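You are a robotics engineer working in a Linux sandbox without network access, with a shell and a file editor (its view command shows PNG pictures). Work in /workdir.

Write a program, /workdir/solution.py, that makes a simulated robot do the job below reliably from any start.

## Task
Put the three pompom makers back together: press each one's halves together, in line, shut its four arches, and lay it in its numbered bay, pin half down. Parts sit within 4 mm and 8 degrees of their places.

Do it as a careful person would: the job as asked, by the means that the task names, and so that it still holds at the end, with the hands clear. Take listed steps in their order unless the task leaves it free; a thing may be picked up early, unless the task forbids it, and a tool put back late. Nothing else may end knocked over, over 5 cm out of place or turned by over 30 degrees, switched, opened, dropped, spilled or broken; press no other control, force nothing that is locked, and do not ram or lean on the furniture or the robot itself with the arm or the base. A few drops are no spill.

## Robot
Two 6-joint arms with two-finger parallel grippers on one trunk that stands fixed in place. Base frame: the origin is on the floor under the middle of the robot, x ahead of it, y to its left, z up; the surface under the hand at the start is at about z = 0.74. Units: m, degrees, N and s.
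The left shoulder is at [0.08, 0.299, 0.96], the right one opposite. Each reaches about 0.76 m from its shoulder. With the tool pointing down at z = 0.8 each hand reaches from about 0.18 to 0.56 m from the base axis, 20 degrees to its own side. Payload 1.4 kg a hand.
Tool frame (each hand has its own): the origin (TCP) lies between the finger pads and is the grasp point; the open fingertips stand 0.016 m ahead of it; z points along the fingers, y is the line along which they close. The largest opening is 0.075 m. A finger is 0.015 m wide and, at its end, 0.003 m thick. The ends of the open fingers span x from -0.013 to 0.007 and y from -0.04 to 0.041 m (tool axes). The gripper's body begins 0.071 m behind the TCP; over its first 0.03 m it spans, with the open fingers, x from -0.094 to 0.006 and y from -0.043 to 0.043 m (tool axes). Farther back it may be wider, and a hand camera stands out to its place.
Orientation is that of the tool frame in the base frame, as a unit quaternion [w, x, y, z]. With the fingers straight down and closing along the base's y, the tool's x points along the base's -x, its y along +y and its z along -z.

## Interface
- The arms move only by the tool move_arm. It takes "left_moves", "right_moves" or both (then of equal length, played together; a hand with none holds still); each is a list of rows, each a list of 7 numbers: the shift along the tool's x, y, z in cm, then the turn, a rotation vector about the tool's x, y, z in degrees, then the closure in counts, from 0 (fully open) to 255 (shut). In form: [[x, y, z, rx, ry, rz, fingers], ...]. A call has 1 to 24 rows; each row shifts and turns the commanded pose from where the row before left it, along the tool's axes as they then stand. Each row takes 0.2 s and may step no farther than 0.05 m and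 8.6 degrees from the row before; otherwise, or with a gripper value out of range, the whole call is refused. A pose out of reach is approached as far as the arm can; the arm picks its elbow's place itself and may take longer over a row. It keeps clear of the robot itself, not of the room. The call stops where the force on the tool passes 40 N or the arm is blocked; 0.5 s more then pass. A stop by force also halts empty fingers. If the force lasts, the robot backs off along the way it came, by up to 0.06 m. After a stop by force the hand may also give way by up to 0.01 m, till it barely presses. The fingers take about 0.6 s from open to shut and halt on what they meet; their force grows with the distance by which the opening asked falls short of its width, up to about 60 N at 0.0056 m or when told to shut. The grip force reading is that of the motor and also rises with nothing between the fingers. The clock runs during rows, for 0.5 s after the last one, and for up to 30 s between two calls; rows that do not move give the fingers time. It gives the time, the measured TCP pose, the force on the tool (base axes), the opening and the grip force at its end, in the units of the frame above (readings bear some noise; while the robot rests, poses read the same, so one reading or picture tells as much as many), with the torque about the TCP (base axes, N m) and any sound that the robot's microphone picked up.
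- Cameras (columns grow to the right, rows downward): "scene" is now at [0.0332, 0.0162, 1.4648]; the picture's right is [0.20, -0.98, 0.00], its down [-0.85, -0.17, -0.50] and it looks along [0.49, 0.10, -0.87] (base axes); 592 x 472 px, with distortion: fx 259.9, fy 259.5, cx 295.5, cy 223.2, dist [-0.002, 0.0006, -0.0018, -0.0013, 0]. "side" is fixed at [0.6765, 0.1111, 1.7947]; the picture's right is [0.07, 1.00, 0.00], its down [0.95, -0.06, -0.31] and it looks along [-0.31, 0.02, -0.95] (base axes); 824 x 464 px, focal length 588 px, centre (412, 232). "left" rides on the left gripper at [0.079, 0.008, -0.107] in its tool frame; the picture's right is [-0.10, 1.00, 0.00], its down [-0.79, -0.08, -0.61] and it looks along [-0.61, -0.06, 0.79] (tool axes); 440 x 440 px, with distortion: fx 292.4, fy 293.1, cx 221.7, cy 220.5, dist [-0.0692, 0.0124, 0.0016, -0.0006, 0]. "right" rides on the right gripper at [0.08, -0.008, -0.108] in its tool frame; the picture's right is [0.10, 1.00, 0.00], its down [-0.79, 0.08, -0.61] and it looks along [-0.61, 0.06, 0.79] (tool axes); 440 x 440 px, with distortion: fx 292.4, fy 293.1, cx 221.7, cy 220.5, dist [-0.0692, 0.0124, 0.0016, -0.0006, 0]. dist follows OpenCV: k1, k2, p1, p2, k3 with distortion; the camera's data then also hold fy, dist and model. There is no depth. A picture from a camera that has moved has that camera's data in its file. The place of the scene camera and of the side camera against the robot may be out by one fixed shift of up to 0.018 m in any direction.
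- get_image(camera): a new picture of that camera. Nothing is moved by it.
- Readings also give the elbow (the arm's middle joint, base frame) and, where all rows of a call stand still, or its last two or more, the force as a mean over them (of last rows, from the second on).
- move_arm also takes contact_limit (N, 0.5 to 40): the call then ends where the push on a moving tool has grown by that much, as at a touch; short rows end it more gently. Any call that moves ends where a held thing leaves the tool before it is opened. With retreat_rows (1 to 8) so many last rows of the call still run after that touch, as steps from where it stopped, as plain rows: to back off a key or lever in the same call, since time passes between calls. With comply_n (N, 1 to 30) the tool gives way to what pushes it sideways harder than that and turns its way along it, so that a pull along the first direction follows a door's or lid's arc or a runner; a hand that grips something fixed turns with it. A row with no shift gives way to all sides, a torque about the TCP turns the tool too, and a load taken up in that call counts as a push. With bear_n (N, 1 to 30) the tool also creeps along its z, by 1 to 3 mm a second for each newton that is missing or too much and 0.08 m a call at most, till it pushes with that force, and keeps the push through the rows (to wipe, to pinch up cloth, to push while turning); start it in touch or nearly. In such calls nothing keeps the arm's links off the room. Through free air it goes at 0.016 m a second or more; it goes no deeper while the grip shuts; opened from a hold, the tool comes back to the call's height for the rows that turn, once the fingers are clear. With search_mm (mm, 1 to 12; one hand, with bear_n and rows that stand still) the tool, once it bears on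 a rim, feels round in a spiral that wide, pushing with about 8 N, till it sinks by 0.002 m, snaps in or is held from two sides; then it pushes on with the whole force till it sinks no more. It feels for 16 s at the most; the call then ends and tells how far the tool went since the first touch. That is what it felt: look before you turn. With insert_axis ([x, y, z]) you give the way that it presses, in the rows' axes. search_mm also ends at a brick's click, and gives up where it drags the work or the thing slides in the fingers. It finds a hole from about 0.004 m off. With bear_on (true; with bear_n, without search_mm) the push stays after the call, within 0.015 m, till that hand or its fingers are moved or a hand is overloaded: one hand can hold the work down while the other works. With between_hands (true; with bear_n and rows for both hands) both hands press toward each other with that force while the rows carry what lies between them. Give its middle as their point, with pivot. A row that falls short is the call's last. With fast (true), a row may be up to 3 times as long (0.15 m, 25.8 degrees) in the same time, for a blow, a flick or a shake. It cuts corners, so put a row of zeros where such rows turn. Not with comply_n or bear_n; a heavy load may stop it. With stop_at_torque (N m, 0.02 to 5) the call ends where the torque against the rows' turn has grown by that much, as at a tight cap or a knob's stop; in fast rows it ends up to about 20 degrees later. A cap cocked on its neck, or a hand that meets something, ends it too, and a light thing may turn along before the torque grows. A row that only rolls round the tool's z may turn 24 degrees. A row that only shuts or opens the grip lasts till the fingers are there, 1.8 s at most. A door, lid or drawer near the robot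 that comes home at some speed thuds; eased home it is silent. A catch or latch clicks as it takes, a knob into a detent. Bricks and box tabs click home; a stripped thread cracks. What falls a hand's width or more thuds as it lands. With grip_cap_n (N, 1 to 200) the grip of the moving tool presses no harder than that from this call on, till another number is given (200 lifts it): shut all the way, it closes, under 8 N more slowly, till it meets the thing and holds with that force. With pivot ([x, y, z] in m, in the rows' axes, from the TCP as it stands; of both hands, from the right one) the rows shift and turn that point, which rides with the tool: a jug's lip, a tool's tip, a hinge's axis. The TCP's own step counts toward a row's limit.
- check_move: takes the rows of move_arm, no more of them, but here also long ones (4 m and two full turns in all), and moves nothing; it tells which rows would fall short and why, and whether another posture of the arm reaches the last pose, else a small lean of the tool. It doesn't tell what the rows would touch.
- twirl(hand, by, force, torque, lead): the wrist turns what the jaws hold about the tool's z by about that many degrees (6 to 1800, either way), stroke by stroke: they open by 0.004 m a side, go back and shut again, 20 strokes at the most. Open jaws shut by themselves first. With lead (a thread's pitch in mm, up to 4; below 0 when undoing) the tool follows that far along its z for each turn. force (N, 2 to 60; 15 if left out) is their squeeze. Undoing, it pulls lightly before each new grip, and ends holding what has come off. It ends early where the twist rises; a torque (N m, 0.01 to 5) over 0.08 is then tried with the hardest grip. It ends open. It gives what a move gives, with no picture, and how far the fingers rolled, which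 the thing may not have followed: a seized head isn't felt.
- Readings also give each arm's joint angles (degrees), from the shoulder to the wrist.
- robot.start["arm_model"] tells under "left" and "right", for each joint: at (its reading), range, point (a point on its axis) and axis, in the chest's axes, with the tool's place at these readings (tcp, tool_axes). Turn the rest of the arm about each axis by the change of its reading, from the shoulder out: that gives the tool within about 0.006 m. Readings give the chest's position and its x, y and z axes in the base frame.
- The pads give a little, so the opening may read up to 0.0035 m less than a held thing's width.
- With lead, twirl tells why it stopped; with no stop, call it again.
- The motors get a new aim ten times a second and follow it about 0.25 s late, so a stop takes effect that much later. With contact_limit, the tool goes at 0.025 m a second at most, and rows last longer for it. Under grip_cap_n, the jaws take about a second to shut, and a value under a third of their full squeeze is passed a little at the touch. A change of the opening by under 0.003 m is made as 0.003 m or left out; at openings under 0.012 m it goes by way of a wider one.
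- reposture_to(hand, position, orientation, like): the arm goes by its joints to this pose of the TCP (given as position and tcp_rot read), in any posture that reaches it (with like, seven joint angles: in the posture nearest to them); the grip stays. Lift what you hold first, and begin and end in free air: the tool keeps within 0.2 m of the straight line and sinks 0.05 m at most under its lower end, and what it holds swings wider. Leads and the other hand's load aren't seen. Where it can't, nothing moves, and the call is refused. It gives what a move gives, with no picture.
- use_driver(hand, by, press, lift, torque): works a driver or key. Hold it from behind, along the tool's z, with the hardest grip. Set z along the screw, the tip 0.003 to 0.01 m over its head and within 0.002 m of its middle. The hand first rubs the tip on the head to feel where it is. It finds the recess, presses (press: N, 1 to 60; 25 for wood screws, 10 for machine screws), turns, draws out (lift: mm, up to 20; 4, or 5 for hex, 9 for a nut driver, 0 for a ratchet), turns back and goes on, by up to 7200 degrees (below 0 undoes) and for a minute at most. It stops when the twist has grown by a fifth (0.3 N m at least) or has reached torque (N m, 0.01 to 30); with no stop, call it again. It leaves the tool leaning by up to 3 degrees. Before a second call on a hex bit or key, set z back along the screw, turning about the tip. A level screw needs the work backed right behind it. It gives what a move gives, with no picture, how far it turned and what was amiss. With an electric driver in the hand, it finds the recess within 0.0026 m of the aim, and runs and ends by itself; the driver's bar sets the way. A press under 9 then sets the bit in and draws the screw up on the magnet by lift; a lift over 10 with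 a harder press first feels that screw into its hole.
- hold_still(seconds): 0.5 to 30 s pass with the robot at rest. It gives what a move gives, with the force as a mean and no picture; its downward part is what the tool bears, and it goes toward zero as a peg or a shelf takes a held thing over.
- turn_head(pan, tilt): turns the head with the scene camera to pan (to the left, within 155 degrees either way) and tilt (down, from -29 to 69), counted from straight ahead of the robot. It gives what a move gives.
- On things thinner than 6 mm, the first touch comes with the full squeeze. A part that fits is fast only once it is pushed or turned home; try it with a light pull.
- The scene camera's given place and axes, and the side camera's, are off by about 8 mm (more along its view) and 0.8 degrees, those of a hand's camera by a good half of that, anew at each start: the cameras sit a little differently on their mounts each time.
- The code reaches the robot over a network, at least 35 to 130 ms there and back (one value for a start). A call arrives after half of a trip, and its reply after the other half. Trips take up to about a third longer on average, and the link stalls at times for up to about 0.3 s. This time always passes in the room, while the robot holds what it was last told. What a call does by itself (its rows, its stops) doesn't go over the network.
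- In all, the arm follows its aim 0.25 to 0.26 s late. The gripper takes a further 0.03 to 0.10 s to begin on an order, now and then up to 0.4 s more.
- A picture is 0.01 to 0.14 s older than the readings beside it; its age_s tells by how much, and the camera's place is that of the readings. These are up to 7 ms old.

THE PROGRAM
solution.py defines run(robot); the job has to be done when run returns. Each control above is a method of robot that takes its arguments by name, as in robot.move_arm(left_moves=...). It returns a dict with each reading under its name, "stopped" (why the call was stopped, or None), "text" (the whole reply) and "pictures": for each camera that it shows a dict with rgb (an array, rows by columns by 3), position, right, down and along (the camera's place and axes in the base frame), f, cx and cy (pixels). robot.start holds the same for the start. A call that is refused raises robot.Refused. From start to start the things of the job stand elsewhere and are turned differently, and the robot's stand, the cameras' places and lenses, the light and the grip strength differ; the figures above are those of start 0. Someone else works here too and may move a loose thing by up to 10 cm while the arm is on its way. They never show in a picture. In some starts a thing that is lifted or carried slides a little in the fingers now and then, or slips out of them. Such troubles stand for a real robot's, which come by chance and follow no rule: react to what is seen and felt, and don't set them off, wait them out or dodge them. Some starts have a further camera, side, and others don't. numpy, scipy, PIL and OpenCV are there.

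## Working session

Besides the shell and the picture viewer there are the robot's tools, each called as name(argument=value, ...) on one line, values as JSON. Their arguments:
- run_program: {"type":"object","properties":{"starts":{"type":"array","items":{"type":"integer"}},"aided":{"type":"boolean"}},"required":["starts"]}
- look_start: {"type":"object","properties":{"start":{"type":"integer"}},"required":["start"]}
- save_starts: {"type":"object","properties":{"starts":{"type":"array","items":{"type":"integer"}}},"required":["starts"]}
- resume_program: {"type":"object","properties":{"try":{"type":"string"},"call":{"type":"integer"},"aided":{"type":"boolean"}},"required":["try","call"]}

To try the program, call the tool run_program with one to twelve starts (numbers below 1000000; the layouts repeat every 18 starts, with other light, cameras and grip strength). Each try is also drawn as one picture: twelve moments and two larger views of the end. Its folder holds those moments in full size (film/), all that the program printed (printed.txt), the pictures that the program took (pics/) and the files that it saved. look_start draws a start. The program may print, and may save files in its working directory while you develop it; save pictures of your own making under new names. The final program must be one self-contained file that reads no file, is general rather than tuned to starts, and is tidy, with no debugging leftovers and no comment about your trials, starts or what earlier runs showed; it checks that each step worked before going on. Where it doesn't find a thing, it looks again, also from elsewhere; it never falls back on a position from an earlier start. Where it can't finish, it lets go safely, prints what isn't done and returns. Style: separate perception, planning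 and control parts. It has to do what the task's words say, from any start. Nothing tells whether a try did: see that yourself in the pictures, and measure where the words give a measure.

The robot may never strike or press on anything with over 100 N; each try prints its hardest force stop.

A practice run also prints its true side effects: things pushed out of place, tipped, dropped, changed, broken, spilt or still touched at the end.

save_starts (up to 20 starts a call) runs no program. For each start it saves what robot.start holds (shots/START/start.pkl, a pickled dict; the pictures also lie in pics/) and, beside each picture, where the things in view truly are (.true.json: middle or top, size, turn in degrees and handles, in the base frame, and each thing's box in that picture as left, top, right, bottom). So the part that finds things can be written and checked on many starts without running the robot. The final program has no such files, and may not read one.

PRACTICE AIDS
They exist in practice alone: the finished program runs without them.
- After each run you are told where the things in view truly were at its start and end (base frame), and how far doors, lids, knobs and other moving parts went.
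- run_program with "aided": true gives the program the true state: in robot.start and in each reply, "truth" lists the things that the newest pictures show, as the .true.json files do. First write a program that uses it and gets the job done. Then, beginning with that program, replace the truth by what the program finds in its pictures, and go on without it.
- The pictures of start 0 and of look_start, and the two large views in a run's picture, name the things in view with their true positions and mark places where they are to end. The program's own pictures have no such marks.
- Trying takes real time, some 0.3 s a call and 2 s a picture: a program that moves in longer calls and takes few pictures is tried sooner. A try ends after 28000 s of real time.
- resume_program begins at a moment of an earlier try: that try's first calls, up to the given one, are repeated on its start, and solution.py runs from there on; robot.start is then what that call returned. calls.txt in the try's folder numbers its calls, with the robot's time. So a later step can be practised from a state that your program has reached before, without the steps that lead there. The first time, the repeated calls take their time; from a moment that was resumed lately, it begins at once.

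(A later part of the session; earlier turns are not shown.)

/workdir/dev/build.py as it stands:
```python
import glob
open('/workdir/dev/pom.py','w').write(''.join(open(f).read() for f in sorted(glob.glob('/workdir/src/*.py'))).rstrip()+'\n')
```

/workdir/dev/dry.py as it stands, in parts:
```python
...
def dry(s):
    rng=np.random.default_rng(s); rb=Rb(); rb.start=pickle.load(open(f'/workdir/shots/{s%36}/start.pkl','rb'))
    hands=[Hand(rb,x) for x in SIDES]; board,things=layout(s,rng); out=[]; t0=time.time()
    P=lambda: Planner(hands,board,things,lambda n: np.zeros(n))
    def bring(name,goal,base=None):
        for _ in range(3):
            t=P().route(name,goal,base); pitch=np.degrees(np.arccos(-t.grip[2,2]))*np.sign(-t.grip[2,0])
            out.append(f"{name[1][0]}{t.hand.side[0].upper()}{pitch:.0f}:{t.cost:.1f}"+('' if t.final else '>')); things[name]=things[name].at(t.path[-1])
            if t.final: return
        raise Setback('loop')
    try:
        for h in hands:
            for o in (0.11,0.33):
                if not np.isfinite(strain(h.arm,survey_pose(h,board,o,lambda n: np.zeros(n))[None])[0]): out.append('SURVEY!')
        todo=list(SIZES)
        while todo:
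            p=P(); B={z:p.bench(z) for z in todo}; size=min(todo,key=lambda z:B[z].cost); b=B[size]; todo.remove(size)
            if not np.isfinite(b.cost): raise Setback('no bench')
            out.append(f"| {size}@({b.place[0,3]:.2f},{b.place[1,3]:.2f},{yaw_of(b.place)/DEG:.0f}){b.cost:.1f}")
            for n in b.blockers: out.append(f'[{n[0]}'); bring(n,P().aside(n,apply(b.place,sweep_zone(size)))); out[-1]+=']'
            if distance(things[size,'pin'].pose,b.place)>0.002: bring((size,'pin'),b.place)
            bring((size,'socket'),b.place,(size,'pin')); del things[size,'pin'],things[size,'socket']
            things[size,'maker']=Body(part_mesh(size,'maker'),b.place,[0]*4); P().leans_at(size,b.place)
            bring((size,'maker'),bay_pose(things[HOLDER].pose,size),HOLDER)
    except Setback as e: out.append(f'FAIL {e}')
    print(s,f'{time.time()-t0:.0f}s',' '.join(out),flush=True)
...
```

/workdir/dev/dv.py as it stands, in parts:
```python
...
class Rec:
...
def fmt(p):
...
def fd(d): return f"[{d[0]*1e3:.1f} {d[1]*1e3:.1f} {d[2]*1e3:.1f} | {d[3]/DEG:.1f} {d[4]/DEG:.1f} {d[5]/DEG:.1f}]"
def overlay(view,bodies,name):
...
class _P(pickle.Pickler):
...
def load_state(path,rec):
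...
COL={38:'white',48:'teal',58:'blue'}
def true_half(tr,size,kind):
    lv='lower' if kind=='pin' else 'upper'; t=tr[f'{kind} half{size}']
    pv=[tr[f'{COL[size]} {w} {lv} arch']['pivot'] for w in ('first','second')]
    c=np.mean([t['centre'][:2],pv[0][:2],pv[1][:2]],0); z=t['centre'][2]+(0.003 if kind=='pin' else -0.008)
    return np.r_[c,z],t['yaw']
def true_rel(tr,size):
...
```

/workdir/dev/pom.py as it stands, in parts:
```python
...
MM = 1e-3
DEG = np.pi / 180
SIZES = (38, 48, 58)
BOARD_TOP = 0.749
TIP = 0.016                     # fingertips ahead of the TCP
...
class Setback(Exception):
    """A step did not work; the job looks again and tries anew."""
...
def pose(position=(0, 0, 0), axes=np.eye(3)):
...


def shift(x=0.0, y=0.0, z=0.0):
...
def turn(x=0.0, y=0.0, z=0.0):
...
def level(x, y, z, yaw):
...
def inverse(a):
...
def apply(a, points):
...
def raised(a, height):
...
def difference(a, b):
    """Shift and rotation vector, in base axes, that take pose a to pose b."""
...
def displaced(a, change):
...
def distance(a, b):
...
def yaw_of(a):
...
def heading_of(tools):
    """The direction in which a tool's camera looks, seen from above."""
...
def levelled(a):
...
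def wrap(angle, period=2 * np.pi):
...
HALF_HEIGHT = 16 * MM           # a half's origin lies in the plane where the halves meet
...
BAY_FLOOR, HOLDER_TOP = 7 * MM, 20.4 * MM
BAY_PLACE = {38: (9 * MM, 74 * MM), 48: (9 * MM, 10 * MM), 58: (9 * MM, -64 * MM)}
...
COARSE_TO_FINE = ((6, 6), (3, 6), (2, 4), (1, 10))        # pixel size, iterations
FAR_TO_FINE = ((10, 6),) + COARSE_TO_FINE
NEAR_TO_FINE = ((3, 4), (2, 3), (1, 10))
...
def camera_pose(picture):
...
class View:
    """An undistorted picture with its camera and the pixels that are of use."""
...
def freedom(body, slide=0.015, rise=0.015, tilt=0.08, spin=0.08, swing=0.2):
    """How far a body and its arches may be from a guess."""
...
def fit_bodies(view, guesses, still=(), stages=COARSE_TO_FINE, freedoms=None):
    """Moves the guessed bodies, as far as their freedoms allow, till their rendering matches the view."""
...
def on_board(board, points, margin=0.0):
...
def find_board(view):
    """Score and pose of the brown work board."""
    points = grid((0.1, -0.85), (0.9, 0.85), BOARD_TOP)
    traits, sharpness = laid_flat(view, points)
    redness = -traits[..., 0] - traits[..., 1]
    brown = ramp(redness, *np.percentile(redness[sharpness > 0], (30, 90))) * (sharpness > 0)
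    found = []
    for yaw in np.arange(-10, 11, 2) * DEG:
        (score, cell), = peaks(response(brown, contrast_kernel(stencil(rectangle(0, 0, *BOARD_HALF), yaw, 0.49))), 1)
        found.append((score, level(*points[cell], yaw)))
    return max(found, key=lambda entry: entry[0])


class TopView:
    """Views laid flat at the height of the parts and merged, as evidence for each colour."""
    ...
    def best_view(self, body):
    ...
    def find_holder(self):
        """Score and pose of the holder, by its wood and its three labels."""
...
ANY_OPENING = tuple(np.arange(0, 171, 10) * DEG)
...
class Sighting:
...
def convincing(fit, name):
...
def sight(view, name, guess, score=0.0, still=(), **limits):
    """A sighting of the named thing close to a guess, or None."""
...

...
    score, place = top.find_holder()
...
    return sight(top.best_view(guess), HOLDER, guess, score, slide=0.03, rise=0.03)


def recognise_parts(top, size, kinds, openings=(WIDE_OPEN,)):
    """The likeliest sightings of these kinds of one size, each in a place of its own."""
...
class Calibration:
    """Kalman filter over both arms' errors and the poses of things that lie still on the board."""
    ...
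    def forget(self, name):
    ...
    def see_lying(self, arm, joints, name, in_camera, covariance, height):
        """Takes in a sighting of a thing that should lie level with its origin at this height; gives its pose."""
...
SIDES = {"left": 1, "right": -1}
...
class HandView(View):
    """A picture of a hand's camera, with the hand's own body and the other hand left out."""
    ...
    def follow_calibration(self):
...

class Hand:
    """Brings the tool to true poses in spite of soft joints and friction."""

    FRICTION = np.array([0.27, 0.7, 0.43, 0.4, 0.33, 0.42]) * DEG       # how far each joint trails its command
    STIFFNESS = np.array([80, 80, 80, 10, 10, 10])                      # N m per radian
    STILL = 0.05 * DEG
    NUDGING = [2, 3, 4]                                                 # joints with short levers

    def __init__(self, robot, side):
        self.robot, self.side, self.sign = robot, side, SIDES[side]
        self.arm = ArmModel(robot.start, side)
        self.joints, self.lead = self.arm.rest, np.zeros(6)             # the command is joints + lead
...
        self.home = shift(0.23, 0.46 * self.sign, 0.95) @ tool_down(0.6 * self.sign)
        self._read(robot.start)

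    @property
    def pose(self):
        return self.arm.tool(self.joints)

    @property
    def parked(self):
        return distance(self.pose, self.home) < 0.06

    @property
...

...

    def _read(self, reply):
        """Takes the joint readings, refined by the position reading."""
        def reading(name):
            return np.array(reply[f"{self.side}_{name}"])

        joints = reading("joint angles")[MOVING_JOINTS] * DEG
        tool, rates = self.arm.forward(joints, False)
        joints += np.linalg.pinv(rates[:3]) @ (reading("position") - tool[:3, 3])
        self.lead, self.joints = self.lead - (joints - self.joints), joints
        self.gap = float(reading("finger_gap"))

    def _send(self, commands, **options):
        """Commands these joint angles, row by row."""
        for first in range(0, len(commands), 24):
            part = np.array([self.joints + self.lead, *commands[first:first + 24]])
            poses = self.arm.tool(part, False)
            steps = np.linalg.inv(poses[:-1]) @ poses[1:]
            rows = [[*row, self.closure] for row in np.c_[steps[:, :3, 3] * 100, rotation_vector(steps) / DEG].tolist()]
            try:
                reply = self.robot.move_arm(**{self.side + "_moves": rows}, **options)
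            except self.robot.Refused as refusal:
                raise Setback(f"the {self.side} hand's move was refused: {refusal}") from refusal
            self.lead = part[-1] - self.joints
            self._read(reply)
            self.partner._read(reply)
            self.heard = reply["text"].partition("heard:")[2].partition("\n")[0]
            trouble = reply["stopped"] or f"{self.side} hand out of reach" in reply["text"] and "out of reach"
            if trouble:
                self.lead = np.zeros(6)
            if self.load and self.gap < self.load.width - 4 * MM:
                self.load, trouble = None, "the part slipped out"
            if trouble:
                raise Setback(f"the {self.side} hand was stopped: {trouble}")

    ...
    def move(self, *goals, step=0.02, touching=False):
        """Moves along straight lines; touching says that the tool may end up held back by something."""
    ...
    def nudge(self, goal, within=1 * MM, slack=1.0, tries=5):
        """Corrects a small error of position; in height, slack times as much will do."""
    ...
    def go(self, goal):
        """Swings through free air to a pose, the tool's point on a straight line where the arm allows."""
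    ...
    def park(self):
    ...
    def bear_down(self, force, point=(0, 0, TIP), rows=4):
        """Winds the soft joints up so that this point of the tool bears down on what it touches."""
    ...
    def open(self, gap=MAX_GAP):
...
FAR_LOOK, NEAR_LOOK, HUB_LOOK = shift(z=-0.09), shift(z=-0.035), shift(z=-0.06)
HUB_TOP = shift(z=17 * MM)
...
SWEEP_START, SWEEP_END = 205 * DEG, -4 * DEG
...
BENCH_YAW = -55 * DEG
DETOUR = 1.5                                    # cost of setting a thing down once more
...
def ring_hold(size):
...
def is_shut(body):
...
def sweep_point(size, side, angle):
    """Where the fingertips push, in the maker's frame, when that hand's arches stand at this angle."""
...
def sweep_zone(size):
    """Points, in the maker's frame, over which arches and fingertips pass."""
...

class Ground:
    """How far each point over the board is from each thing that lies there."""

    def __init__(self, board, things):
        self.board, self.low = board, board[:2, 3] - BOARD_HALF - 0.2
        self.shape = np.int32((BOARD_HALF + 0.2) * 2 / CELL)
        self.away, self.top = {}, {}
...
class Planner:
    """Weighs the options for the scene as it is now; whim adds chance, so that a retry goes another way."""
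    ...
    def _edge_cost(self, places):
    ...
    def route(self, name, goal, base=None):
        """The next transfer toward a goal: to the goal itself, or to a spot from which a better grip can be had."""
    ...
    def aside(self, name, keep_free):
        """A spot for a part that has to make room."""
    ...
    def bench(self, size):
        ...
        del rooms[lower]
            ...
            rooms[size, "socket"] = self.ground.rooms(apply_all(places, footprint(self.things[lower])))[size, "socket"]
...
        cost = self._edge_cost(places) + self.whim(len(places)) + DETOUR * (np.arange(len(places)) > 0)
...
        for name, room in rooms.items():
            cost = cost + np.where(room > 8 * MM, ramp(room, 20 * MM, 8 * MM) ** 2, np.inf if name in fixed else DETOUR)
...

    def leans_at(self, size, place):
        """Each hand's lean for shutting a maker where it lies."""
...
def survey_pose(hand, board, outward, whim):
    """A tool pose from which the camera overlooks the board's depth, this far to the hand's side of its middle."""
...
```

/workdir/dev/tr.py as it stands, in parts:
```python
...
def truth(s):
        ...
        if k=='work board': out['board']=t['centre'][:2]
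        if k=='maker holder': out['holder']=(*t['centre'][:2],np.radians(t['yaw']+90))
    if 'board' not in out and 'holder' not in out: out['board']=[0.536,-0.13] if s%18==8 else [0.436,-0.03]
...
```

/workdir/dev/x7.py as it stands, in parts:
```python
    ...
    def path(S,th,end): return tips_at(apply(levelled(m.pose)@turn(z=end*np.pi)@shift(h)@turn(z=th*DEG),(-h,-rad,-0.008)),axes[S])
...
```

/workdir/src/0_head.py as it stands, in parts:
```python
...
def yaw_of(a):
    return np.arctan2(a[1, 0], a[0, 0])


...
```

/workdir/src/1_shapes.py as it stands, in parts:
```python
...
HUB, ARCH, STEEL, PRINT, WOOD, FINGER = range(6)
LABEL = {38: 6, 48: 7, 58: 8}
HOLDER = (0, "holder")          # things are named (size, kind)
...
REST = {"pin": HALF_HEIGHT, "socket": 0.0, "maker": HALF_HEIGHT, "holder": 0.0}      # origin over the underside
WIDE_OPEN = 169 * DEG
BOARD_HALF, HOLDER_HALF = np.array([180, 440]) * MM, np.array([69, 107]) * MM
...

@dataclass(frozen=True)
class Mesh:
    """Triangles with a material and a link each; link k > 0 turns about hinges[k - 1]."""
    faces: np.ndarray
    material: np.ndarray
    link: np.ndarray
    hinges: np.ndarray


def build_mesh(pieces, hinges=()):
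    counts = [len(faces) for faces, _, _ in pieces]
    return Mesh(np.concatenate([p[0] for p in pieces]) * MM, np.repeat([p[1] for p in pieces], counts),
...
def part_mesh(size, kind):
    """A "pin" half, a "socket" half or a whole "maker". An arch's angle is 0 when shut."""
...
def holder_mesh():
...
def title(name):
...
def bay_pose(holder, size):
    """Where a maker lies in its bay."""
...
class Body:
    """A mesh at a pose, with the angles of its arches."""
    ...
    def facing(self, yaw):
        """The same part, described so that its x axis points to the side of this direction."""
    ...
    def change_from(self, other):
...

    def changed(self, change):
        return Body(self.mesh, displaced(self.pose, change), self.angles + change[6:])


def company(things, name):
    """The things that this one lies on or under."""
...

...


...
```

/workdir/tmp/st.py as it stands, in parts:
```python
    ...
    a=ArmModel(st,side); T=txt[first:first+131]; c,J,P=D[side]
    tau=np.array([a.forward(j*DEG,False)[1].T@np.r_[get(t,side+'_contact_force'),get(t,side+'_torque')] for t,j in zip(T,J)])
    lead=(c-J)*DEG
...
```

View /workdir/start0/pics/000_side.png

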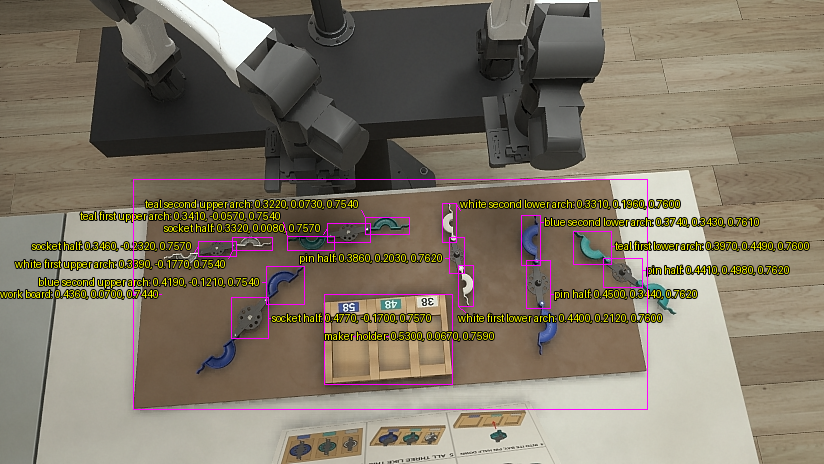

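```bash
cd /workdir && python - <<'EOF'
import re
def sub(path, old, new):
    s=open(path).read(); assert s.count(old)==1,(path,old,s.count(old)); open(path,'w').write(s.replace(old,new))

# shapes: rigid holder with its makers
sub('src/1_shapes.py','''    def changed(self, change):
        return Body(self.mesh, displaced(self.pose, change), self.angles + change[6:])
''','''    def changed(self, change):
        return Body(self.mesh, displaced(self.pose, change), self.angles + change[6:])


def company(things, name):
    """The things that this one lies on or under."""
    def together(a, b):
        if a == HOLDER:
            return (np.abs(apply(inverse(things[a].pose), things[b].pose[:3, 3])[:2]) < HOLDER_HALF + 0.01).all()
        return together(b, a) if b == HOLDER else distance(things[a].pose, things[b].pose) < 0.04

    return [other for other in things if other != name and together(name, other)]


def laden_holder(things, without=None):
    """The holder and the parts in it as one rigid body."""
    holder = things[HOLDER]
    faces, material = [holder_mesh().faces], [holder_mesh().material]
    for name in set(company(things, HOLDER)) - {without}:
        faces.append(apply(inverse(holder.pose), things[name].faces()))
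        material.append(np.where(things[name].mesh.material == ARCH, LABEL[name[0]], things[name].mesh.material))
    material = np.concatenate(material)
    return Body(Mesh(np.concatenate(faces), material, 0 * material, np.zeros((0, 3))), holder.pose)
''')
s=open('src/6_plan.py').read()
a=s.index('def company(things'); b=s.index('class Ground')
open('src/6_plan.py','w').write(s[:a]+s[b:])
sub('src/6_plan.py','''        fixed = [name for name in rooms if name == HOLDER or HOLDER in company(self.things, name)]
        cost = self._edge_cost(places) + self.whim(len(places)) + DETOUR * (np.arange(len(places)) > 0)
''','''        fixed = [HOLDER, *company(self.things, HOLDER)]
        cost = self._edge_cost(places) + self.whim(len(places)) + DETOUR * (np.arange(len(places)) > 0)
        cost += 0.5 * (places[:, 1, 3] / 0.2) ** 2 + 0.3 * (wrap(np.arctan2(*places[:, 1::-1, 0].T) - BENCH_YAW) / (20 * DEG)) ** 2
''')
sub('src/3_find.py','''def recognise_holder(top):
    score, place = top.find_holder()
    guess = Body(holder_mesh(), place)
''','''def recognise_holder(top, mesh):
    score, place = top.find_holder()
    guess = Body(mesh, place)
''')
# control: the load
sub('src/5_control.py','''class Hand:
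''','''@dataclass
class Load:
    """A part in the fingers: its body in the tool frame, its width, and the tool's pose when it was taken."""
    name: tuple
    body: Body
    width: float
    taken_at: np.ndarray


class Hand:
''')
sub('src/5_control.py','''        self.closure, self.heard, self.partner = 0, "", None
        self.load, self.load_width = None, 0.0                          # the held body, in the tool frame
''','''        self.closure, self.heard, self.load, self.partner = 0, "", None, None
''')
sub('src/5_control.py','self.gap < self.load_width - 4 * MM','self.gap < self.load.width - 4 * MM')
sub('src/5_control.py','''    def _read(self, reply):''','''    @property
    def carried(self):
        return self.load.body.at(self.pose @ self.load.body.pose)

    def holding_at(self, place):
        """The tool pose that has the load at this place."""
        return place @ inverse(self.load.body.pose)

    def _read(self, reply):''')
EOF
cat > src/7_scene.py <<'EOF'


# =============================================================================================
# Perception: the scene as last seen
# =============================================================================================

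def bay_offset(holder, maker, size):
    """Shift and turn of a maker from its place in the holder."""
    return difference(bay_pose(holder, size), maker.facing(yaw_of(holder)).pose)


class Scene:
    """The board and the things on it; every sighting also improves the calibration."""

    def __init__(self, robot, hands):
        self.robot, self.board, self.things = robot, None, {}
        self.calibration = Calibration(hand.arm for hand in hands)

    def see_fingers(self, hand):
        view = hand.view()
        guess = view.fingers.pop()
        fit, = fit_bodies(view, [guess], freedoms=[freedom(guess, 6 * MM, 6 * MM, 0.3 * DEG, 0.3 * DEG)])
        self.calibration.see_fingers(hand.arm, apply(inverse(view.camera) @ fit.body.pose, (0, 0, TIP)))

    def see_board(self, picture):
        score, board = find_board(View(picture, camera_pose(picture)))
        self.board = board if score > 0.25 else None

    def put(self, name, body):
        """Sets where a thing is; what lies in the holder goes along with it."""
        if name == HOLDER:
            for other in company(self.things, HOLDER) if HOLDER in self.things else ():
                self.things[other] = self.things[other].at(body.pose @ inverse(self.things[HOLDER].pose) @ self.things[other].pose)
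            body = Body(holder_mesh(), body.pose)
        self.things[name] = body

    def remove(self, name):
        self.calibration.forget(name)
        return self.things.pop(name, None)

    def note(self, *sightings):
        """Things that lie on the bare board tell how the camera truly stands."""
        in_camera = []
        for sighting in sightings:
            name, body = sighting.name, sighting.fit.body
            self.put(name, body.facing(yaw_of(self.things[name].pose)) if name in self.things else body)
            in_camera.append(inverse(sighting.view.camera) @ self.things[name].pose)
        for sighting, seen in zip(sightings, in_camera):
            name, view = sighting.name, sighting.view
            if name == HOLDER or on_board(self.board, self.things[name].pose[:3, 3]) and not company(self.things, name):
                self.calibration.see_lying(view.arm, view.joints, name, seen, sighting.fit.covariance, BOARD_TOP + REST[name[1]])
        for sighting, seen in zip(sightings, in_camera):
            sighting.view.follow_calibration()
            self.put(sighting.name, self.things[sighting.name].at(sighting.view.camera @ seen))

    def search_holder(self, view):
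        mesh = laden_holder(self.things).mesh if HOLDER in self.things else holder_mesh()
        sighting = recognise_holder(TopView([view], self.board), mesh)
        if sighting:
            self.note(sighting)
        return bool(sighting)

    def search_parts(self, views):
        """Finds all parts anew in views of the whole board."""
        for view in views:
            view.follow_calibration()
        top = TopView(views, self.board)
        sightings = [sighting for size in SIZES for sighting in self._search_size(top, size)]
        for name in set(self.things) - {HOLDER, *(sighting.name for sighting in sightings)}:
            self.remove(name)
        self.note(*sightings)

    def _search_size(self, top, size):
        maker, halves = (size, "maker"), ("pin", "socket")
        if maker in company(self.things, HOLDER):
            guess = self.things[maker]
            sighting = sight(top.best_view(guess), maker, guess, 0, [laden_holder(self.things, maker)],
                             slide=3 * MM, rise=2 * MM, tilt=0.03, spin=0.05, swing=0.02)
            if sighting:
                return [sighting]
        searches = [(halves, (WIDE_OPEN,)), (halves, ANY_OPENING)]
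        if maker in self.things:
            searches = [(("maker",), (0, WIDE_OPEN)), (("maker",), ANY_OPENING)] + searches
        for kinds, openings in searches:
            sightings = recognise_parts(top, size, kinds, openings)
            if len(sightings) == len(kinds):
                break
        return sightings

    def _group(self, name):
        """The bodies that have to be fitted together to see this thing, itself first."""
        if name == HOLDER:
            return {name: laden_holder(self.things)}
        return {name: self.things[name]} | {other: laden_holder(self.things, name) if other == HOLDER else self.things[other]
                                            for other in company(self.things, name)}

    def locate(self, hand, name, reach=0.015):
        """Measures a thing that should be within about this reach of where it was last seen."""
        view, group = hand.view(), self._group(name)
        guesses, freedoms = list(group.values()), [freedom(body, reach, reach) for body in group.values()]
        if hand.load:
            guesses.append(hand.carried)
            freedoms.append(freedom(hand.carried, 3 * MM, 3 * MM, 0.06, 0.06, 0.05))
        schedules = [NEAR_TO_FINE] if len(group) > 1 or reach < 0.01 else [COARSE_TO_FINE] + [FAR_TO_FINE] * (reach > 0.02)
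        fits = max((fit_bodies(view, guesses, (), stages, freedoms) for stages in schedules), key=lambda fits: fits[0].agreement)
        change = fits[0].body.change_from(guesses[0])
        if not convincing(fits[0], name) or np.linalg.norm(change[:2]) > 0.025 or abs(change[5]) > 20 * DEG:
            raise Setback(f"the {title(name)} is not where it was")
        if hand.load and convincing(fits[-1], hand.load.name):
            hand.load.body = fits[-1].body.at(inverse(hand.pose) @ fits[-1].body.pose)
        self.note(*reversed([Sighting(0, other, view, fit) for other, fit in zip(group, fits)]))
        return self.things[name]

    def see_load(self, hand, *other_loads):
        """Measures how the part sits in the fingers; with other loads, also which of them it is."""
        view, found = hand.view(), []
        for load in (hand.load, *other_loads):
            guess = load.body.at(hand.pose @ load.body.pose)
            found.append((*fit_bodies(view, [guess], freedoms=[freedom(guess, 5 * MM, 5 * MM, 0.12, 0.12, 0.1)]), load))
        fit, hand.load = max(found, key=lambda entry: entry[0].agreement)
        if not convincing(fit, hand.load.name):
            raise Setback(f"the {title(hand.load.name)} is not in the fingers as it should be")
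        hand.load.body = fit.body.at(inverse(hand.pose) @ fit.body.pose)

    def see_over(self, hand, base):
        """Measures the load and the thing close under it in one picture; gives the load's pose."""
        view, lower = hand.view(), self._group(base)[base]

        def fit_both(slide, turning):
            freedoms = [freedom(lower, 4 * MM, 0.8 * MM, 0.005, 0.01, 0.01), freedom(hand.carried, slide, slide, turning, turning, 0.005)]
            return fit_bodies(view, [lower, hand.carried], (), NEAR_TO_FINE, freedoms)

        fits, after_slide = fit_both(0.5 * MM, 0.005), fit_both(4 * MM, 0.08)
        if after_slide[1].agreement > fits[1].agreement + 0.03:
            fits = after_slide
            hand.load.body = fits[1].body.at(inverse(hand.pose) @ fits[1].body.pose)
        if not (convincing(fits[0], base) and convincing(fits[1], hand.load.name)):
            raise Setback(f"the {title(hand.load.name)} is not over the {title(base)}")
        found = fits[0].body.pose
        self.put(base, lower.at(level(*found[:2, 3], lower.pose[2, 3], yaw_of(found))))
        return fits[1].body.pose
EOF
cat > src/8_job.py <<'EOF'


# =============================================================================================
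# The job
# =============================================================================================

SURVEY_STATIONS = (0.11, 0.33)
HEAD_POSES = ((0, 55), (25, 55), (-25, 55), (0, 65), (0, 40))       # pan and tilt in degrees
PRESS_FORCES = (18, 24, 30)
MAX_SETBACKS, MAX_SETBACKS_IN_A_ROW = 20, 8


def ahead_of(tool, forward, leftward=0.0, up=0.0):
    """The tool pose shifted as seen along its heading."""
    return pose(apply(turn(z=heading_of(tool)), (forward, leftward, up))) @ tool


class Job:
    def __init__(self, robot):
        self.robot = robot
        self.hands = left, right = [Hand(robot, side) for side in SIDES]
        left.partner, right.partner = right, left
        self.scene, self.swept, self.seated = Scene(robot, self.hands), set(), set()
        self.things = self.scene.things
        self.setbacks_in_a_row, self.chance = 0, np.random.default_rng(0)

    def whim(self, count):
        return self.chance.random(count) * np.clip(0.4 * (self.setbacks_in_a_row - 1), 0, 1.5)

    def planner(self):
        return Planner(self.hands, self.scene.board, self.things, self.whim)

    # ----- Looking round

    def get_ready(self):
        """Clears the head's view, lets each camera see its own fingers, and finds the board."""
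        for hand in self.hands:
            hand.open()
            hand.park()
            self.scene.see_fingers(hand)
        for pan, tilt in HEAD_POSES:
            self.robot.turn_head(pan=pan, tilt=tilt)
            self.scene.see_board(self.robot.get_image(camera="scene")["pictures"]["scene"])
            if self.scene.board is not None:
                return
        raise Setback("the board was not found")

    def survey(self):
        """Looks the whole board over with both hands' cameras."""
        views, holder_seen = [], False
        first = min(self.hands, key=lambda hand: hand.parked)
        first.partner.park()
        for hand, outward in product((first, first.partner), SURVEY_STATIONS):
            hand.open()
            hand.go(survey_pose(hand, self.scene.board, outward, self.whim))
            views.append(hand.view())
            if outward == SURVEY_STATIONS[0]:
                holder_seen |= self.scene.search_holder(views[-1])
        if not holder_seen:
            raise Setback("the holder was not found")
        self.scene.search_parts(views)
        self.seated = {size for size in self.seated if self.in_bay(size, 6 * MM, 10 * DEG)}

    def in_bay(self, size, within, askew):
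        maker = self.things.get((size, "maker"))
        if not maker or not is_shut(maker):
            return False
        offset = bay_offset(self.things[HOLDER].pose, maker, size)
        return np.abs(offset[:3]).max() < within and np.abs(offset[3:]).max() < askew

    # ----- Taking and setting down

    def take(self, name, transfer):
        """Grips a part under the camera's eye and lifts it."""
        hand, hold = transfer.hand, transfer.hold
        hand.partner.park()
        hand.open()
        hand.go(self.things[name].pose @ transfer.grip @ FAR_LOOK)
        hand.move(self.scene.locate(hand, name, 0.03).pose @ transfer.grip @ NEAR_LOOK)
        body = self.scene.locate(hand, name)
        grip = body.pose @ transfer.grip
        hand.open(hold.opening)
        hand.move(grip @ shift(z=-12 * MM), step=0.01)
        hand.nudge(grip @ shift(z=-12 * MM), slack=2)
        if name[1] == "maker" and is_shut(body) and not company(self.things, name):
            self.squeeze_rings(hand, name[0], grip)
        hand.move(grip, step=4 * MM)
        hand.nudge(grip, 1.2 * MM)
        hand.shut(hold.force)
        if abs(hand.gap - hold.width) > 3.5 * MM:
            raise Setback(f"the grip on the {title(name)} failed")
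        hand.load = Load(name, self.scene.remove(name).at(inverse(hand.pose) @ body.pose), hand.gap, hand.pose)
        hand.move(raised(hand.pose, (transfer.path[0] - body.pose)[2, 3]), step=0.01)
        self.scene.see_load(hand)

    def squeeze_rings(self, hand, size, grip):
        """Pinches all four arches at once; they are only as narrow as the ring when they are latched."""
        hold = ring_hold(size)
        hand.move(raised(grip, -9.5 * MM), step=4 * MM)
        hand.shut(hold.force)
        if hand.gap > hold.width + 1.5 * MM:
            self.swept.discard(size)
            raise Setback(f"the arches of the {title((size, 'maker'))} are not shut")
        hand.open(hold.opening)

    def release(self, hand):
        """Lets go of the load where it is and draws the hand back."""
        self.things[hand.load.name] = hand.carried
        hand.open(hand.gap + 15 * MM)
        hand.move(raised(hand.pose, 0.05), step=0.01)
        hand.open()

    def set_down(self, hand, place):
        name = hand.load.name
        hand.move(raised(hand.holding_at(place), 8 * MM), step=0.01)
        hand.move(raised(hand.holding_at(place), -1 * MM), step=3 * MM, touching=True)
        self.release(hand)
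        self.scene.locate(hand, name)

    def fetch(self, name, goal, base=None):
        """Gets a part into a hand with a grip that suits the goal, setting it down on the way if need be."""
        for _ in range(3):
            transfer = self.planner().route(name, goal, base)
            self.take(name, transfer)
            if transfer.final:
                return transfer
            self.deliver(transfer)
        raise Setback(f"no good grip on the {title(name)} was found")

    def deliver(self, transfer):
        hand = transfer.hand
        hand.move(*hand.holding_at(transfer.path[1:-1]))
        self.scene.see_load(hand)
        self.set_down(hand, transfer.path[-1])

    def lower_onto(self, hand, base, seat, hover, tolerance):
        """Lines the load up over its seat on the base and lowers it till it is within tolerance of home."""
        def holding(height):
            return raised(hand.holding_at(levelled(self.things[base].pose) @ seat), height)

        hand.move(holding(hover + 15 * MM), holding(hover + 2 * MM), step=0.01)
        for _ in range(14):
            load = self.scene.see_over(hand, base)
            offset = difference(self.things[base].pose @ seat, load)
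            if np.abs(offset[3:]).max() > 3 * DEG:
                hand.move(holding(hover + 2 * MM), step=0.01)
            elif np.linalg.norm(offset[:2]) > 0.8 * MM:
                hand.nudge(pose((0, 0, hover) - offset[:3]) @ hand.pose, 0.5 * MM, slack=3)
            else:
                start = hand.pose
                hand.move(raised(start, -offset[2] - 2 * MM), step=2 * MM, touching=True)
                if offset[2] + (hand.pose - start)[2, 3] < tolerance:
                    return
                hand.move(raised(start, 2 * MM), step=4 * MM)
        raise Setback(f"the {title(hand.load.name)} does not go home on the {title(base)}")

    # ----- The three steps for each maker

    def join(self, size):
        """Sets the socket half on the pin, presses it home, and lifts it to see that the pin half comes along."""
        pin = size, "pin"
        transfer = self.fetch((size, "socket"), levelled(self.things[pin].pose), pin)
        hand = transfer.hand
        self.things[pin] = self.things[pin].facing(yaw_of(transfer.path[-1]))
        way = hand.holding_at(transfer.path[1:-1])
        hand.move(*way[:-1], ahead_of(way[-1], 20 * MM, 45 * MM * hand.sign))
        self.scene.locate(hand, pin, 0.03)
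        for _ in range(3):
            self.lower_onto(hand, pin, np.eye(4), 13 * MM, 6 * MM)
            for force in PRESS_FORCES:
                hand.bear_down(force, hand.load.body.pose[:3, 3])
                if hand.heard:
                    break
            lower, socket = self.things[pin], hand.load
            maker = Body(part_mesh(size, "maker"), socket.body.pose, np.r_[lower.angles, socket.body.angles])
            place, joined = levelled(lower.pose), Load((size, "maker"), maker, socket.width, hand.pose)
            self.scene.calibration.forget(pin)
            hand.move(raised(hand.pose, 0.035), step=5 * MM)
            self.scene.see_load(hand, joined)
            if hand.load is joined:
                self.scene.remove(pin)
                return self.set_down(hand, place)
        raise Setback(f"the halves of the {title((size, 'maker'))} do not hold together")

    def shut(self, size):
        """In turn, one hand holds the hub down while the other sweeps one end's two arches shut."""
        name = size, "maker"
        self.things[name] = self.things[name].facing(BENCH_YAW)
        leans, seen = self.planner().leans_at(size, levelled(self.things[name].pose)), {}
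        for hand in sorted(self.hands, key=lambda hand: hand.parked):
            hand.shut(20)
            hand.go(levelled(self.things[name].pose) @ HUB_TOP @ leans[hand.side] @ HUB_LOOK)
            place = self.scene.locate(hand, name, 0.03).pose
            seen[hand] = inverse(hand.pose) @ place
        places = {hand: levelled(hand.pose @ seen[hand]) for hand in self.hands}
        for hand in self.hands:
            helper = hand.partner
            hub = places[helper] @ HUB_TOP @ leans[helper.side]
            helper.move(raised(hub, 15 * MM), step=0.015)
            helper.nudge(raised(hub, 15 * MM), slack=2)
            helper.move(raised(hub, -2 * MM), step=3 * MM, touching=True)
            helper.bear_down(10)
            self.sweep(hand, size, places[hand], leans[hand.side])
            helper.move(raised(hub, 20 * MM), hub @ HUB_LOOK, step=0.015)
        self.scene.calibration.forget(name)
        self.things[name] = Body(part_mesh(size, "maker"), places[hand], np.zeros(4))
        helper.park()
        if not is_shut(self.scene.locate(hand, name)):
            raise Setback(f"the arches of the {title(name)} are not shut")
        self.swept.add(size)

    @staticmethod
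    def sweep(hand, size, place, lean):
        def at(angle):
            return place @ sweep_point(size, hand.side, angle) @ lean

        start = hand.pose
        hand.move(raised(at(SWEEP_START), 0.04))
        hand.move(at(SWEEP_START), step=0.01)
        hand.move(*map(at, np.linspace(SWEEP_START, 20 * DEG, 20)[1:]), step=0.015)
        hand.move(*map(at, np.linspace(20 * DEG, SWEEP_END, 6)[1:]), touching=True)
        hand.move(at(25 * DEG), raised(at(25 * DEG), 0.04), start, step=0.01)

    def seat(self, size):
        """Lays the maker in its bay and looks whether it lies there."""
        name = size, "maker"
        transfer = self.fetch(name, bay_pose(self.things[HOLDER].pose, size), HOLDER)
        hand = transfer.hand
        flipped = abs(wrap(yaw_of(transfer.path[-1]) - yaw_of(self.things[HOLDER].pose))) > np.pi / 2
        way = hand.holding_at(transfer.path[1:-1])
        hand.move(*way[:-2], ahead_of(way[-1], -65 * MM, up=15 * MM))
        self.scene.locate(hand, HOLDER, 0.03)
        hand.move(way[-1])
        self.lower_onto(hand, HOLDER, bay_pose(np.eye(4), size) @ turn(z=np.pi * flipped), 17 * MM, 2.5 * MM)
        self.release(hand)
        self.scene.locate(hand, name, 4 * MM)
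        if not self.in_bay(size, 4 * MM, 6 * DEG):
            raise Setback(f"the {title(name)} does not lie in its bay")
        self.seated.add(size)

    def finish_one(self):
        """Takes the maker that is easiest now through all the steps that it still needs."""
        todo = [size for size in SIZES if size not in self.seated]
        at_hand = [size for size in todo if (size, "maker") in self.things or {(size, "pin"), (size, "socket")} <= set(self.things)]
        if not at_hand or at_hand != todo and self.setbacks_in_a_row < 3:
            raise Setback("not all parts were found")
        for size in self.swept.intersection(at_hand):
            if (size, "maker") in self.things and is_shut(self.things[size, "maker"]):
                return self.seat(size)
        planner = self.planner()
        size, bench = min(((size, planner.bench(size)) for size in at_hand), key=lambda entry: entry[1].cost)
        if not np.isfinite(bench.cost):
            raise Setback("there is no room to work")
        for name in bench.blockers:
            self.deliver(self.fetch(name, self.planner().aside(name, apply(bench.place, sweep_zone(size)))))
        lower = (size, "maker") if (size, "maker") in self.things else (size, "pin")
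        if np.abs(difference(levelled(self.things[lower].facing(BENCH_YAW).pose), bench.place)).max() > 1e-3:
            self.deliver(self.fetch(lower, bench.place))
        if lower[1] == "pin":
            self.join(size)
        self.shut(size)
        self.seat(size)

    # ----- Setbacks

    def let_go(self, hand):
        """Puts back what the hand holds and brings the hand clear."""
        if hand.load:
            hand.move(raised(hand.pose, max(0.0, BOARD_TOP + 0.075 - hand.pose[2, 3])), step=0.01)
            hand.go(raised(hand.load.taken_at, 0.05))
            hand.move(hand.load.taken_at, step=4 * MM, touching=True)
            self.release(hand)
        if hand.gap > 3 * MM and hand.closure == 255:
            hand.open(hand.gap + 15 * MM)
        hand.move(raised(hand.pose, max(0.0, BOARD_TOP + 0.09 - hand.pose[2, 3])), step=0.01)
        hand.park()
        hand.open()

    def clear_hands(self):
        for hand in self.hands:
            for attempt in range(4):
                try:
                    self.let_go(hand)
                    break
                except Setback as setback:
                    print(f"While letting go: {setback}.")
                    if attempt:
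                        hand.load = None

    def run(self):
        setbacks = 0
        while setbacks < MAX_SETBACKS and self.setbacks_in_a_row < MAX_SETBACKS_IN_A_ROW:
            try:
                if self.scene.board is None:
                    self.get_ready()
                self.survey()
                if len(self.seated) == len(SIZES):
                    break
                self.finish_one()
                self.setbacks_in_a_row = 0
            except Setback as setback:
                print(f"Looking again, because {setback}.")
                setbacks, self.setbacks_in_a_row = setbacks + 1, self.setbacks_in_a_row + 1
                self.clear_hands()
        self.clear_hands()
        for size in SIZES:
            print(f"The {title((size, 'maker'))} " + ("lies shut in its bay." if size in self.seated else "is NOT done."))


def run(robot):
    Job(robot).run()
EOF
python dev/build.py && grep -n "see_lying\|def bench" dev/pom.py; cat runs/018*/calls.txt | tail -3; python -c "
import json;t=json.load(open('shots/0/pics/000_side.true.json'));print(t.keys());[print(x) for x in t['things'][:6]]"
```

```text
992:    def see_lying(self, arm, joints, name, in_camera, covariance, height):
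1458:    def bench(self, size):
1555:                self.calibration.see_lying(view.arm, view.joints, name, seen, sighting.fit.covariance, BOARD_TOP + REST[name[1]])
217 336.2 s get_image
218 343.5 s move_arm
219 344.5 s move_arm
dict_keys(['time_s', 'things'])
{'name': 'pin half', 'centre': [0.386, 0.203, 0.762], 'size': [0.069, 0.028, 0.026], 'yaw': 8.0, 'tilt': 0, 'foot_top_z': [0.749, 0.775], 'box': [449, 237, 464, 273]}
{'name': 'pin half', 'centre': [0.441, 0.498, 0.762], 'size': [0.079, 0.035, 0.026], 'yaw': -133.0, 'tilt': 0, 'foot_top_z': [0.749, 0.775], 'box': [603, 258, 642, 287]}
{'name': 'pin half', 'centre': [0.45, 0.344, 0.762], 'size': [0.089, 0.043, 0.026], 'yaw': -1.0, 'tilt': 0, 'foot_top_z': [0.749, 0.775], 'box': [526, 260, 550, 308]}
{'name': 'socket half', 'centre': [0.346, -0.232, 0.757], 'size': [0.069, 0.028, 0.016], 'yaw': 98.0, 'tilt': 0, 'foot_top_z': [0.749, 0.765], 'box': [198, 241, 236, 256]}
{'name': 'socket half', 'centre': [0.332, 0.008, 0.757], 'size': [0.079, 0.035, 0.016], 'yaw': -83.0, 'tilt': 0, 'foot_top_z': [0.749, 0.765], 'box': [327, 223, 370, 242]}
{'name': 'socket half', 'centre': [0.477, -0.17, 0.757], 'size': [0.089, 0.043, 0.016], 'yaw': -42.0, 'tilt': 0, 'foot_top_z': [0.749, 0.765], 'box': [231, 297, 268, 338]}
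```

```bash
cd /workdir && cat > dev/ed.py <<'EOF'
def sub(path, old, new, n=1):
    path='/workdir/src/'+path
    s=open(path).read(); assert s.count(old)==n,(path,old,s.count(old)); open(path,'w').write(s.replace(old,new))
EOF
cd dev && python - <<'EOF'
from ed import sub
sub('0_head.py','return np.arctan2(a[1, 0], a[0, 0])','return np.arctan2(a[..., 1, 0], a[..., 0, 0])')
sub('6_plan.py','(wrap(np.arctan2(*places[:, 1::-1, 0].T) - BENCH_YAW) / (20 * DEG))','((yaw_of(places) - BENCH_YAW) / (20 * DEG))')
sub('7_scene.py','self.robot, self.board, self.things = robot, None, {}','self.board, self.things, self.joined = None, {}, set()')
sub('7_scene.py','def __init__(self, robot, hands):','def __init__(self, hands):')
sub('7_scene.py','''        if maker in self.things:
            searches''','''        if size in self.joined:
            searches''')
sub('8_job.py','Scene(robot, self.hands)','Scene(self.hands)')
sub('8_job.py','''                self.scene.remove(pin)
''','''                self.scene.remove(pin)
                self.scene.joined.add(size)
''')
EOF
cat > full.py <<'EOF'
"""Runs the job with a log, overlays and (when aided) comparisons with the truth."""
from dv import *
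import traceback, functools
G={}
def log(*a):
    r=G['robot']; print(f"#{r.n} t={r.last.get('clock',0):.0f}",*a,file=G['log'],flush=True)
def short(name): return 'H' if name==HOLDER else f'{name[1][0]}{name[0]}'
def true_pose(name):
    tr=G['robot'].truth
    try:
        if name==HOLDER: t=tr['maker holder']; return np.r_[t['centre'][:2],BOARD_TOP],t['yaw']+90,t['tilt']
        kind='pin' if name[1]=='maker' else name[1]; c,y=true_half(tr,name[0],kind); return c,y,tr[f'{kind} half{name[0]}']['tilt']
    except KeyError: return None
def err(name,p):
    t=true_pose(name)
    return '' if t is None else f"err {(p[:3,3]-t[0])*1e3} {(yaw_of(p)/DEG-t[1]+90)%180-90:.0f} tt{t[2]}"
def angles(size):
    try: return [G['robot'].truth[f'{COL[size]} {w} {lv} arch']['now'] for lv in ('lower','upper') for w in ('first','second')]
    except KeyError: return ''
def rel(size):
    try: return true_rel(G['robot'].truth,size)
    except KeyError: return ''
def true_bay(size):
    a,h=true_pose((size,'pin')),true_pose(HOLDER)
    if a is None or h is None: return ''
    return f"bay {(apply(inverse(level(*h[0],h[1]*DEG)),a[0])-(*BAY_PLACE[size],BAY_FLOOR+HALF_HEIGHT))*1e3} {(a[1]-h[1]+90)%180-90:.0f} tt{a[2]}"
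FITS=[]
_fit=pom.fit_bodies
def fit_logged(view,guesses,*a,**k):
    fits=_fit(view,guesses,*a,**k); FITS.append((view,guesses,fits)); return fits
pom.fit_bodies=fit_logged
def fits_text(entries): return ' ; '.join(' '.join(f"{f.agreement:.2f}{fd(difference(g.pose,f.body.pose))}" for g,f in zip(gs,fs)) for _,gs,fs in entries)
def draw(entries,tag=''):
    if entries:
        v,_,fs=max(entries,key=lambda e:e[2][0].agreement); cam=v.camera; v.camera=v.cam0
        try: overlay(v,[f.body for f in fs],f"o{G['robot'].n:03d}{tag}.jpg")
        finally: v.camera=cam
_hv=HandView.__init__
def hv(self,hand,pic): _hv(self,hand,pic); self.cam0=self.camera
HandView.__init__=hv
def after(cls,name):
    def deco(report):
        f=getattr(cls,name)
        @functools.wraps(f)
        def g(self,*a,**k):
            n=len(FITS); t=time.time(); out=None; ok=False
            try: out=f(self,*a,**k); ok=True; return out
            finally:
                try: report(self,out,FITS[n:],('' if ok else 'FAILED ')+f'({time.time()-t:.1f}s)',*a,**k)
                except Exception: log('report error',name,traceback.format_exc())
        setattr(cls,name,g)
    return deco
@after(Scene,'locate')
def _(s,out,fits,st,hand,name,reach=0):
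    draw(fits); b=s.things.get(name); log(' locate',hand.side[0],short(name),st,fits_text(fits),'->',fmt(b.pose),(b.angles/DEG).round(),'lm' if name in s.calibration.landmarks else '--',err(name,b.pose))
@after(Scene,'see_load')
def _(s,out,fits,st,hand,*o):
    draw(fits); log(' load',hand.side[0],hand.load and short(hand.load.name),st,fits_text(fits),f'gap {hand.gap*1e3:.1f}',hand.load and err(hand.load.name,hand.carried.pose))
@after(Scene,'see_over')
def _(s,out,fits,st,hand,base):
    draw(fits[:1]); size=hand.load.name[0]; b=s.things[base].pose if base!=HOLDER else bay_pose(s.things[base].pose,size)
    log(' over',st,fits_text(fits[:1]),[round(f.agreement,2) for f in fits[-1][2]],'rel',out is not None and fd(difference(b,out)),'true',rel(size) if base!=HOLDER else true_bay(size))
@after(Scene,'see_fingers')
def _(s,out,fits,st,hand): log(' fingers',hand.side[0],fits_text(fits))
@after(Scene,'see_board')
def _(s,out,fits,st,pic): log(' board',s.board is not None and fmt(s.board),G['robot'].truth.get('work board',{}).get('centre'))
@after(Scene,'search_holder')
def _(s,out,fits,st,view):
    draw(fits); log(' holder',out,st,fits_text(fits),HOLDER in s.things and (fmt(s.things[HOLDER].pose),err(HOLDER,s.things[HOLDER].pose)),HOLDER in s.calibration.landmarks)
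@after(Scene,'search_parts')
def _(s,out,fits,st,views):
    log('SURVEY',st,len(fits),'fits',[round(f[2][0].agreement,2) for f in fits])
    for n,b in s.things.items(): log('   ',short(n),fmt(b.pose),(b.angles/DEG).round(),'lm' if n in s.calibration.landmarks else '--',err(n,b.pose))
    ims=[]
    for i,v in enumerate(views):
        if s.things: overlay(v,list(s.things.values()),'_t.jpg'); ims.append(cv2.resize(cv2.imread('_t.jpg'),(660,660),interpolation=cv2.INTER_AREA))
    if len(ims)==4: cv2.imwrite(f"s{G['robot'].n:03d}.jpg",np.vstack([np.hstack(ims[:2]),np.hstack(ims[2:])]))
    FITS.clear()
@after(Planner,'route')
def _(s,t,fits,st,name,goal,base=None):
    if t: log('ROUTE',short(name),st,t.hand.side,f'cost {t.cost:.1f} pitch {np.degrees(np.arccos(-t.grip[2,2]))*np.sign(-t.grip[2,0] if False else 1):.0f} head {heading_of(t.grip)/DEG:.0f}',t.final,fmt(s.things[name].pose),'->',fmt(t.path[-1]))
@after(Planner,'bench')
def _(s,b,fits,st,size): log('BENCH',size,st,f'{b.cost:.1f}',b.place is not None and fmt(b.place),b.blockers)
@after(Hand,'shut')
def _(h,out,fits,st,force): log(' shut',h.side[0],f'gap {h.gap*1e3:.1f}')
@after(Hand,'bear_down')
def _(h,out,fits,st,force,*a): log(' bear',h.side[0],force,st,G['robot'].last[h.side+'_contact_force'],fmt(h.carried.pose) if h.load else fmt(h.pose),repr(h.heard))
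@after(Job,'lower_onto')
def _(j,out,fits,st,hand,base,*a): log(' lowered',st,hand.load and fmt(hand.carried.pose),fmt(j.things[base].pose),G['robot'].last[hand.side+'_contact_force'],repr(hand.heard))
@after(Job,'join')
def _(j,out,fits,st,size): log('JOINED',size,st,rel(size))
@after(Job,'shut')
def _(j,out,fits,st,size): log('SHUT',size,st,angles(size))
@after(Job,'seat')
def _(j,out,fits,st,size):
    m=j.things.get((size,'maker')); log('SEATED',size,st,m and fd(bay_offset(j.things[HOLDER].pose,m,size)),true_bay(size),angles(size),rel(size))
_print=print
def job_print(*a): _print(f"#{G['robot'].n}",*a); log('!!!',*a)
pom.print=job_print
_send=Hand._send
def send(self,*a,**k):
    try: return _send(self,*a,**k)
    finally:
        if self.heard: log('   heard',self.heard)
Hand._send=send
_survey=Job.survey
def survey(self):
    r=G['robot']
    with open(f'j{r.n:03d}.state','wb') as f: 
        import dv; dv._P(f).dump((r.n,self))
    return _survey(self)
Job.survey=survey
def run(robot,state=None):
    G['robot']=robot=Rec(robot); G['log']=open('log.txt','w'); t=time.time()
    try: (load_state(state,robot) if state else Job(robot)).run()
    except Exception: log(traceback.format_exc()); raise
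    print(f"{robot.n} calls, {time.time()-t:.0f} s real, clock {robot.last['clock']:.0f}")
EOF
cd .. && python dev/build.py && cat solution.py && sed -i 's/from x[0-9a-z]* import/from full import/' solution.py && cat solution.py && cd dev && python -c "import full"
```

```text
import sys; sys.path.insert(0,'/workdir/dev')
from x9 import run
import sys; sys.path.insert(0,'/workdir/dev')
from full import run
```

run_program(starts=[0], aided=true)

```text
start 0: the program ran to its end; ended at 708 s after 347 calls; force stops 0; side effects: none; picture: runs/020_start0/film.png
truly, at the start (base frame, m): pin half middle [0.386, 0.203, 0.762], turned 8.0 degrees; pin half middle [0.441, 0.498, 0.762], turned -133.0 degrees; pin half middle [0.45, 0.344, 0.762], turned -1.0 degrees; socket half middle [0.346, -0.232, 0.757], turned 98.0 degrees; socket half middle [0.332, 0.008, 0.757], turned -83.0 degrees; socket half middle [0.477, -0.17, 0.757], turned -42.0 degrees; teal first upper arch middle [0.341, -0.057, 0.754], turned to 168.0 degrees (shut 0.0, open 180.0); teal second upper arch middle [0.322, 0.073, 0.754], turned to 170.0 degrees (shut 0.0, open 180.0); white first upper arch middle [0.339, -0.177, 0.754], turned to 166.0 degrees (shut 0.0, open 180.0); blue second upper arch middle [0.419, -0.121, 0.754], turned to 169.0 degrees (shut 0.0, open 180.0); work board middle [0.436, 0.07, 0.744], turned -90.0 degrees; white second lower arch middle [0.331, 0.196, 0.76], turned to 168.0 degrees (shut 0.0, open 180.0); blue second lower arch middle [0.374, 0.343, 0.761], turned to 170.0 degrees (shut 0.0, open 180.0); white first lower arch middle [0.44, 0.212, 0.76], turned to 172.0 degrees (shut 0.0, open 180.0); teal first lower arch middle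 [0.397, 0.449, 0.76], turned to 170.0 degrees (shut 0.0, open 180.0); maker holder middle [0.53, 0.067, 0.759], turned -90.0 degrees
truly, at the end (base frame, m): pin half middle [0.363, -0.174, 0.762], turned -31.0 degrees; pin half middle [0.361, 0.09, 0.762], turned -67.0 degrees; pin half middle [0.45, 0.344, 0.762], turned -1.0 degrees; socket half middle [0.363, -0.174, 0.774], turned 149.0 degrees; socket half middle [0.361, 0.09, 0.774], turned -66.0 degrees; socket half middle [0.477, -0.17, 0.757], turned -42.0 degrees; blue second lower arch middle [0.374, 0.343, 0.761], turned to 170.0 degrees (shut 0.0, open 180.0); pompom kit box middle [0.344, -0.709, 0.758], turned 3.0 degrees; white second upper arch middle [0.411, -0.201, 0.771], turned to 171.0 degrees (shut 0.0, open 180.0); white first lower arch middle [0.411, -0.201, 0.76], turned to 172.0 degrees (shut 0.0, open 180.0); white first upper arch middle [0.316, -0.145, 0.771], turned to 166.2 degrees (shut 0.0, open 180.0); blue first lower arch middle [0.526, 0.344, 0.761], turned to 168.0 degrees (shut 0.0, open 180.0); white second lower arch middle [0.316, -0.145, 0.76], turned to 168.0 degrees (shut 0.0, open 180.0); teal second upper arch middle [0.367, 0.096, 0.771], turned to 0.0 degrees (shut 0.0, open 180.0); blue second upper arch middle [0.419, -0.121, 0.754], turned to 169.0 degrees (shut 0.0, open 180.0); teal second lower arch middle [0.367, 0.096, 0.76], turned to 0.0 degrees (shut 0.0, open 180.0)
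truly, parts that move: teal first upper arch turns from 0 (shut) to 180 (open) degrees: 168 at the start, -0 to 168 on the way, 0 at the end; teal second upper arch turns from 0 (shut) to 180 (open) degrees: 170 at the start, -0 to 176.2 on the way, 0 at the end; white first upper arch turns from 0 (shut) to 180 (open) degrees: 166 at the start, 166 to 166.3 on the way, 166.2 at the end; blue second upper arch turns from 0 (shut) to 180 (open) degrees: 169 at the start, 169 to 169 on the way, 169 at the end; white second lower arch turns from 0 (shut) to 180 (open) degrees: 168 at the start, 168 to 168 on the way, 168 at the end; blue second lower arch turns from 0 (shut) to 180 (open) degrees: 170 at the start, 170 to 170 on the way, 170 at the end; white first lower arch turns from 0 (shut) to 180 (open) degrees: 172 at the start, 172 to 172 on the way, 172 at the end; teal first lower arch turns from 0 (shut) to 180 (open) degrees: 170 at the start, -0 to 170 on the way, 0 at the end
#16 Looking again, because no way was found to carry the 38 mm socket half.
#53 Looking again, because the 38 mm socket half is not where it was.
#99 Looking again, because a place is out of reach.
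#118 Looking again, because the holder was not found.
#134 Looking again, because the 38 mm socket half is not where it was.
#200 Looking again, because the 38 mm socket half is not over the 38 mm pin half.
#322 Looking again, because the holder is not where it was.
#341 Looking again, because the holder was not found.
#347 The 38 mm maker is NOT done.
#347 The 48 mm maker is NOT done.
#347 The 58 mm maker is NOT done.
347 calls, 665 s real, clock 708
```

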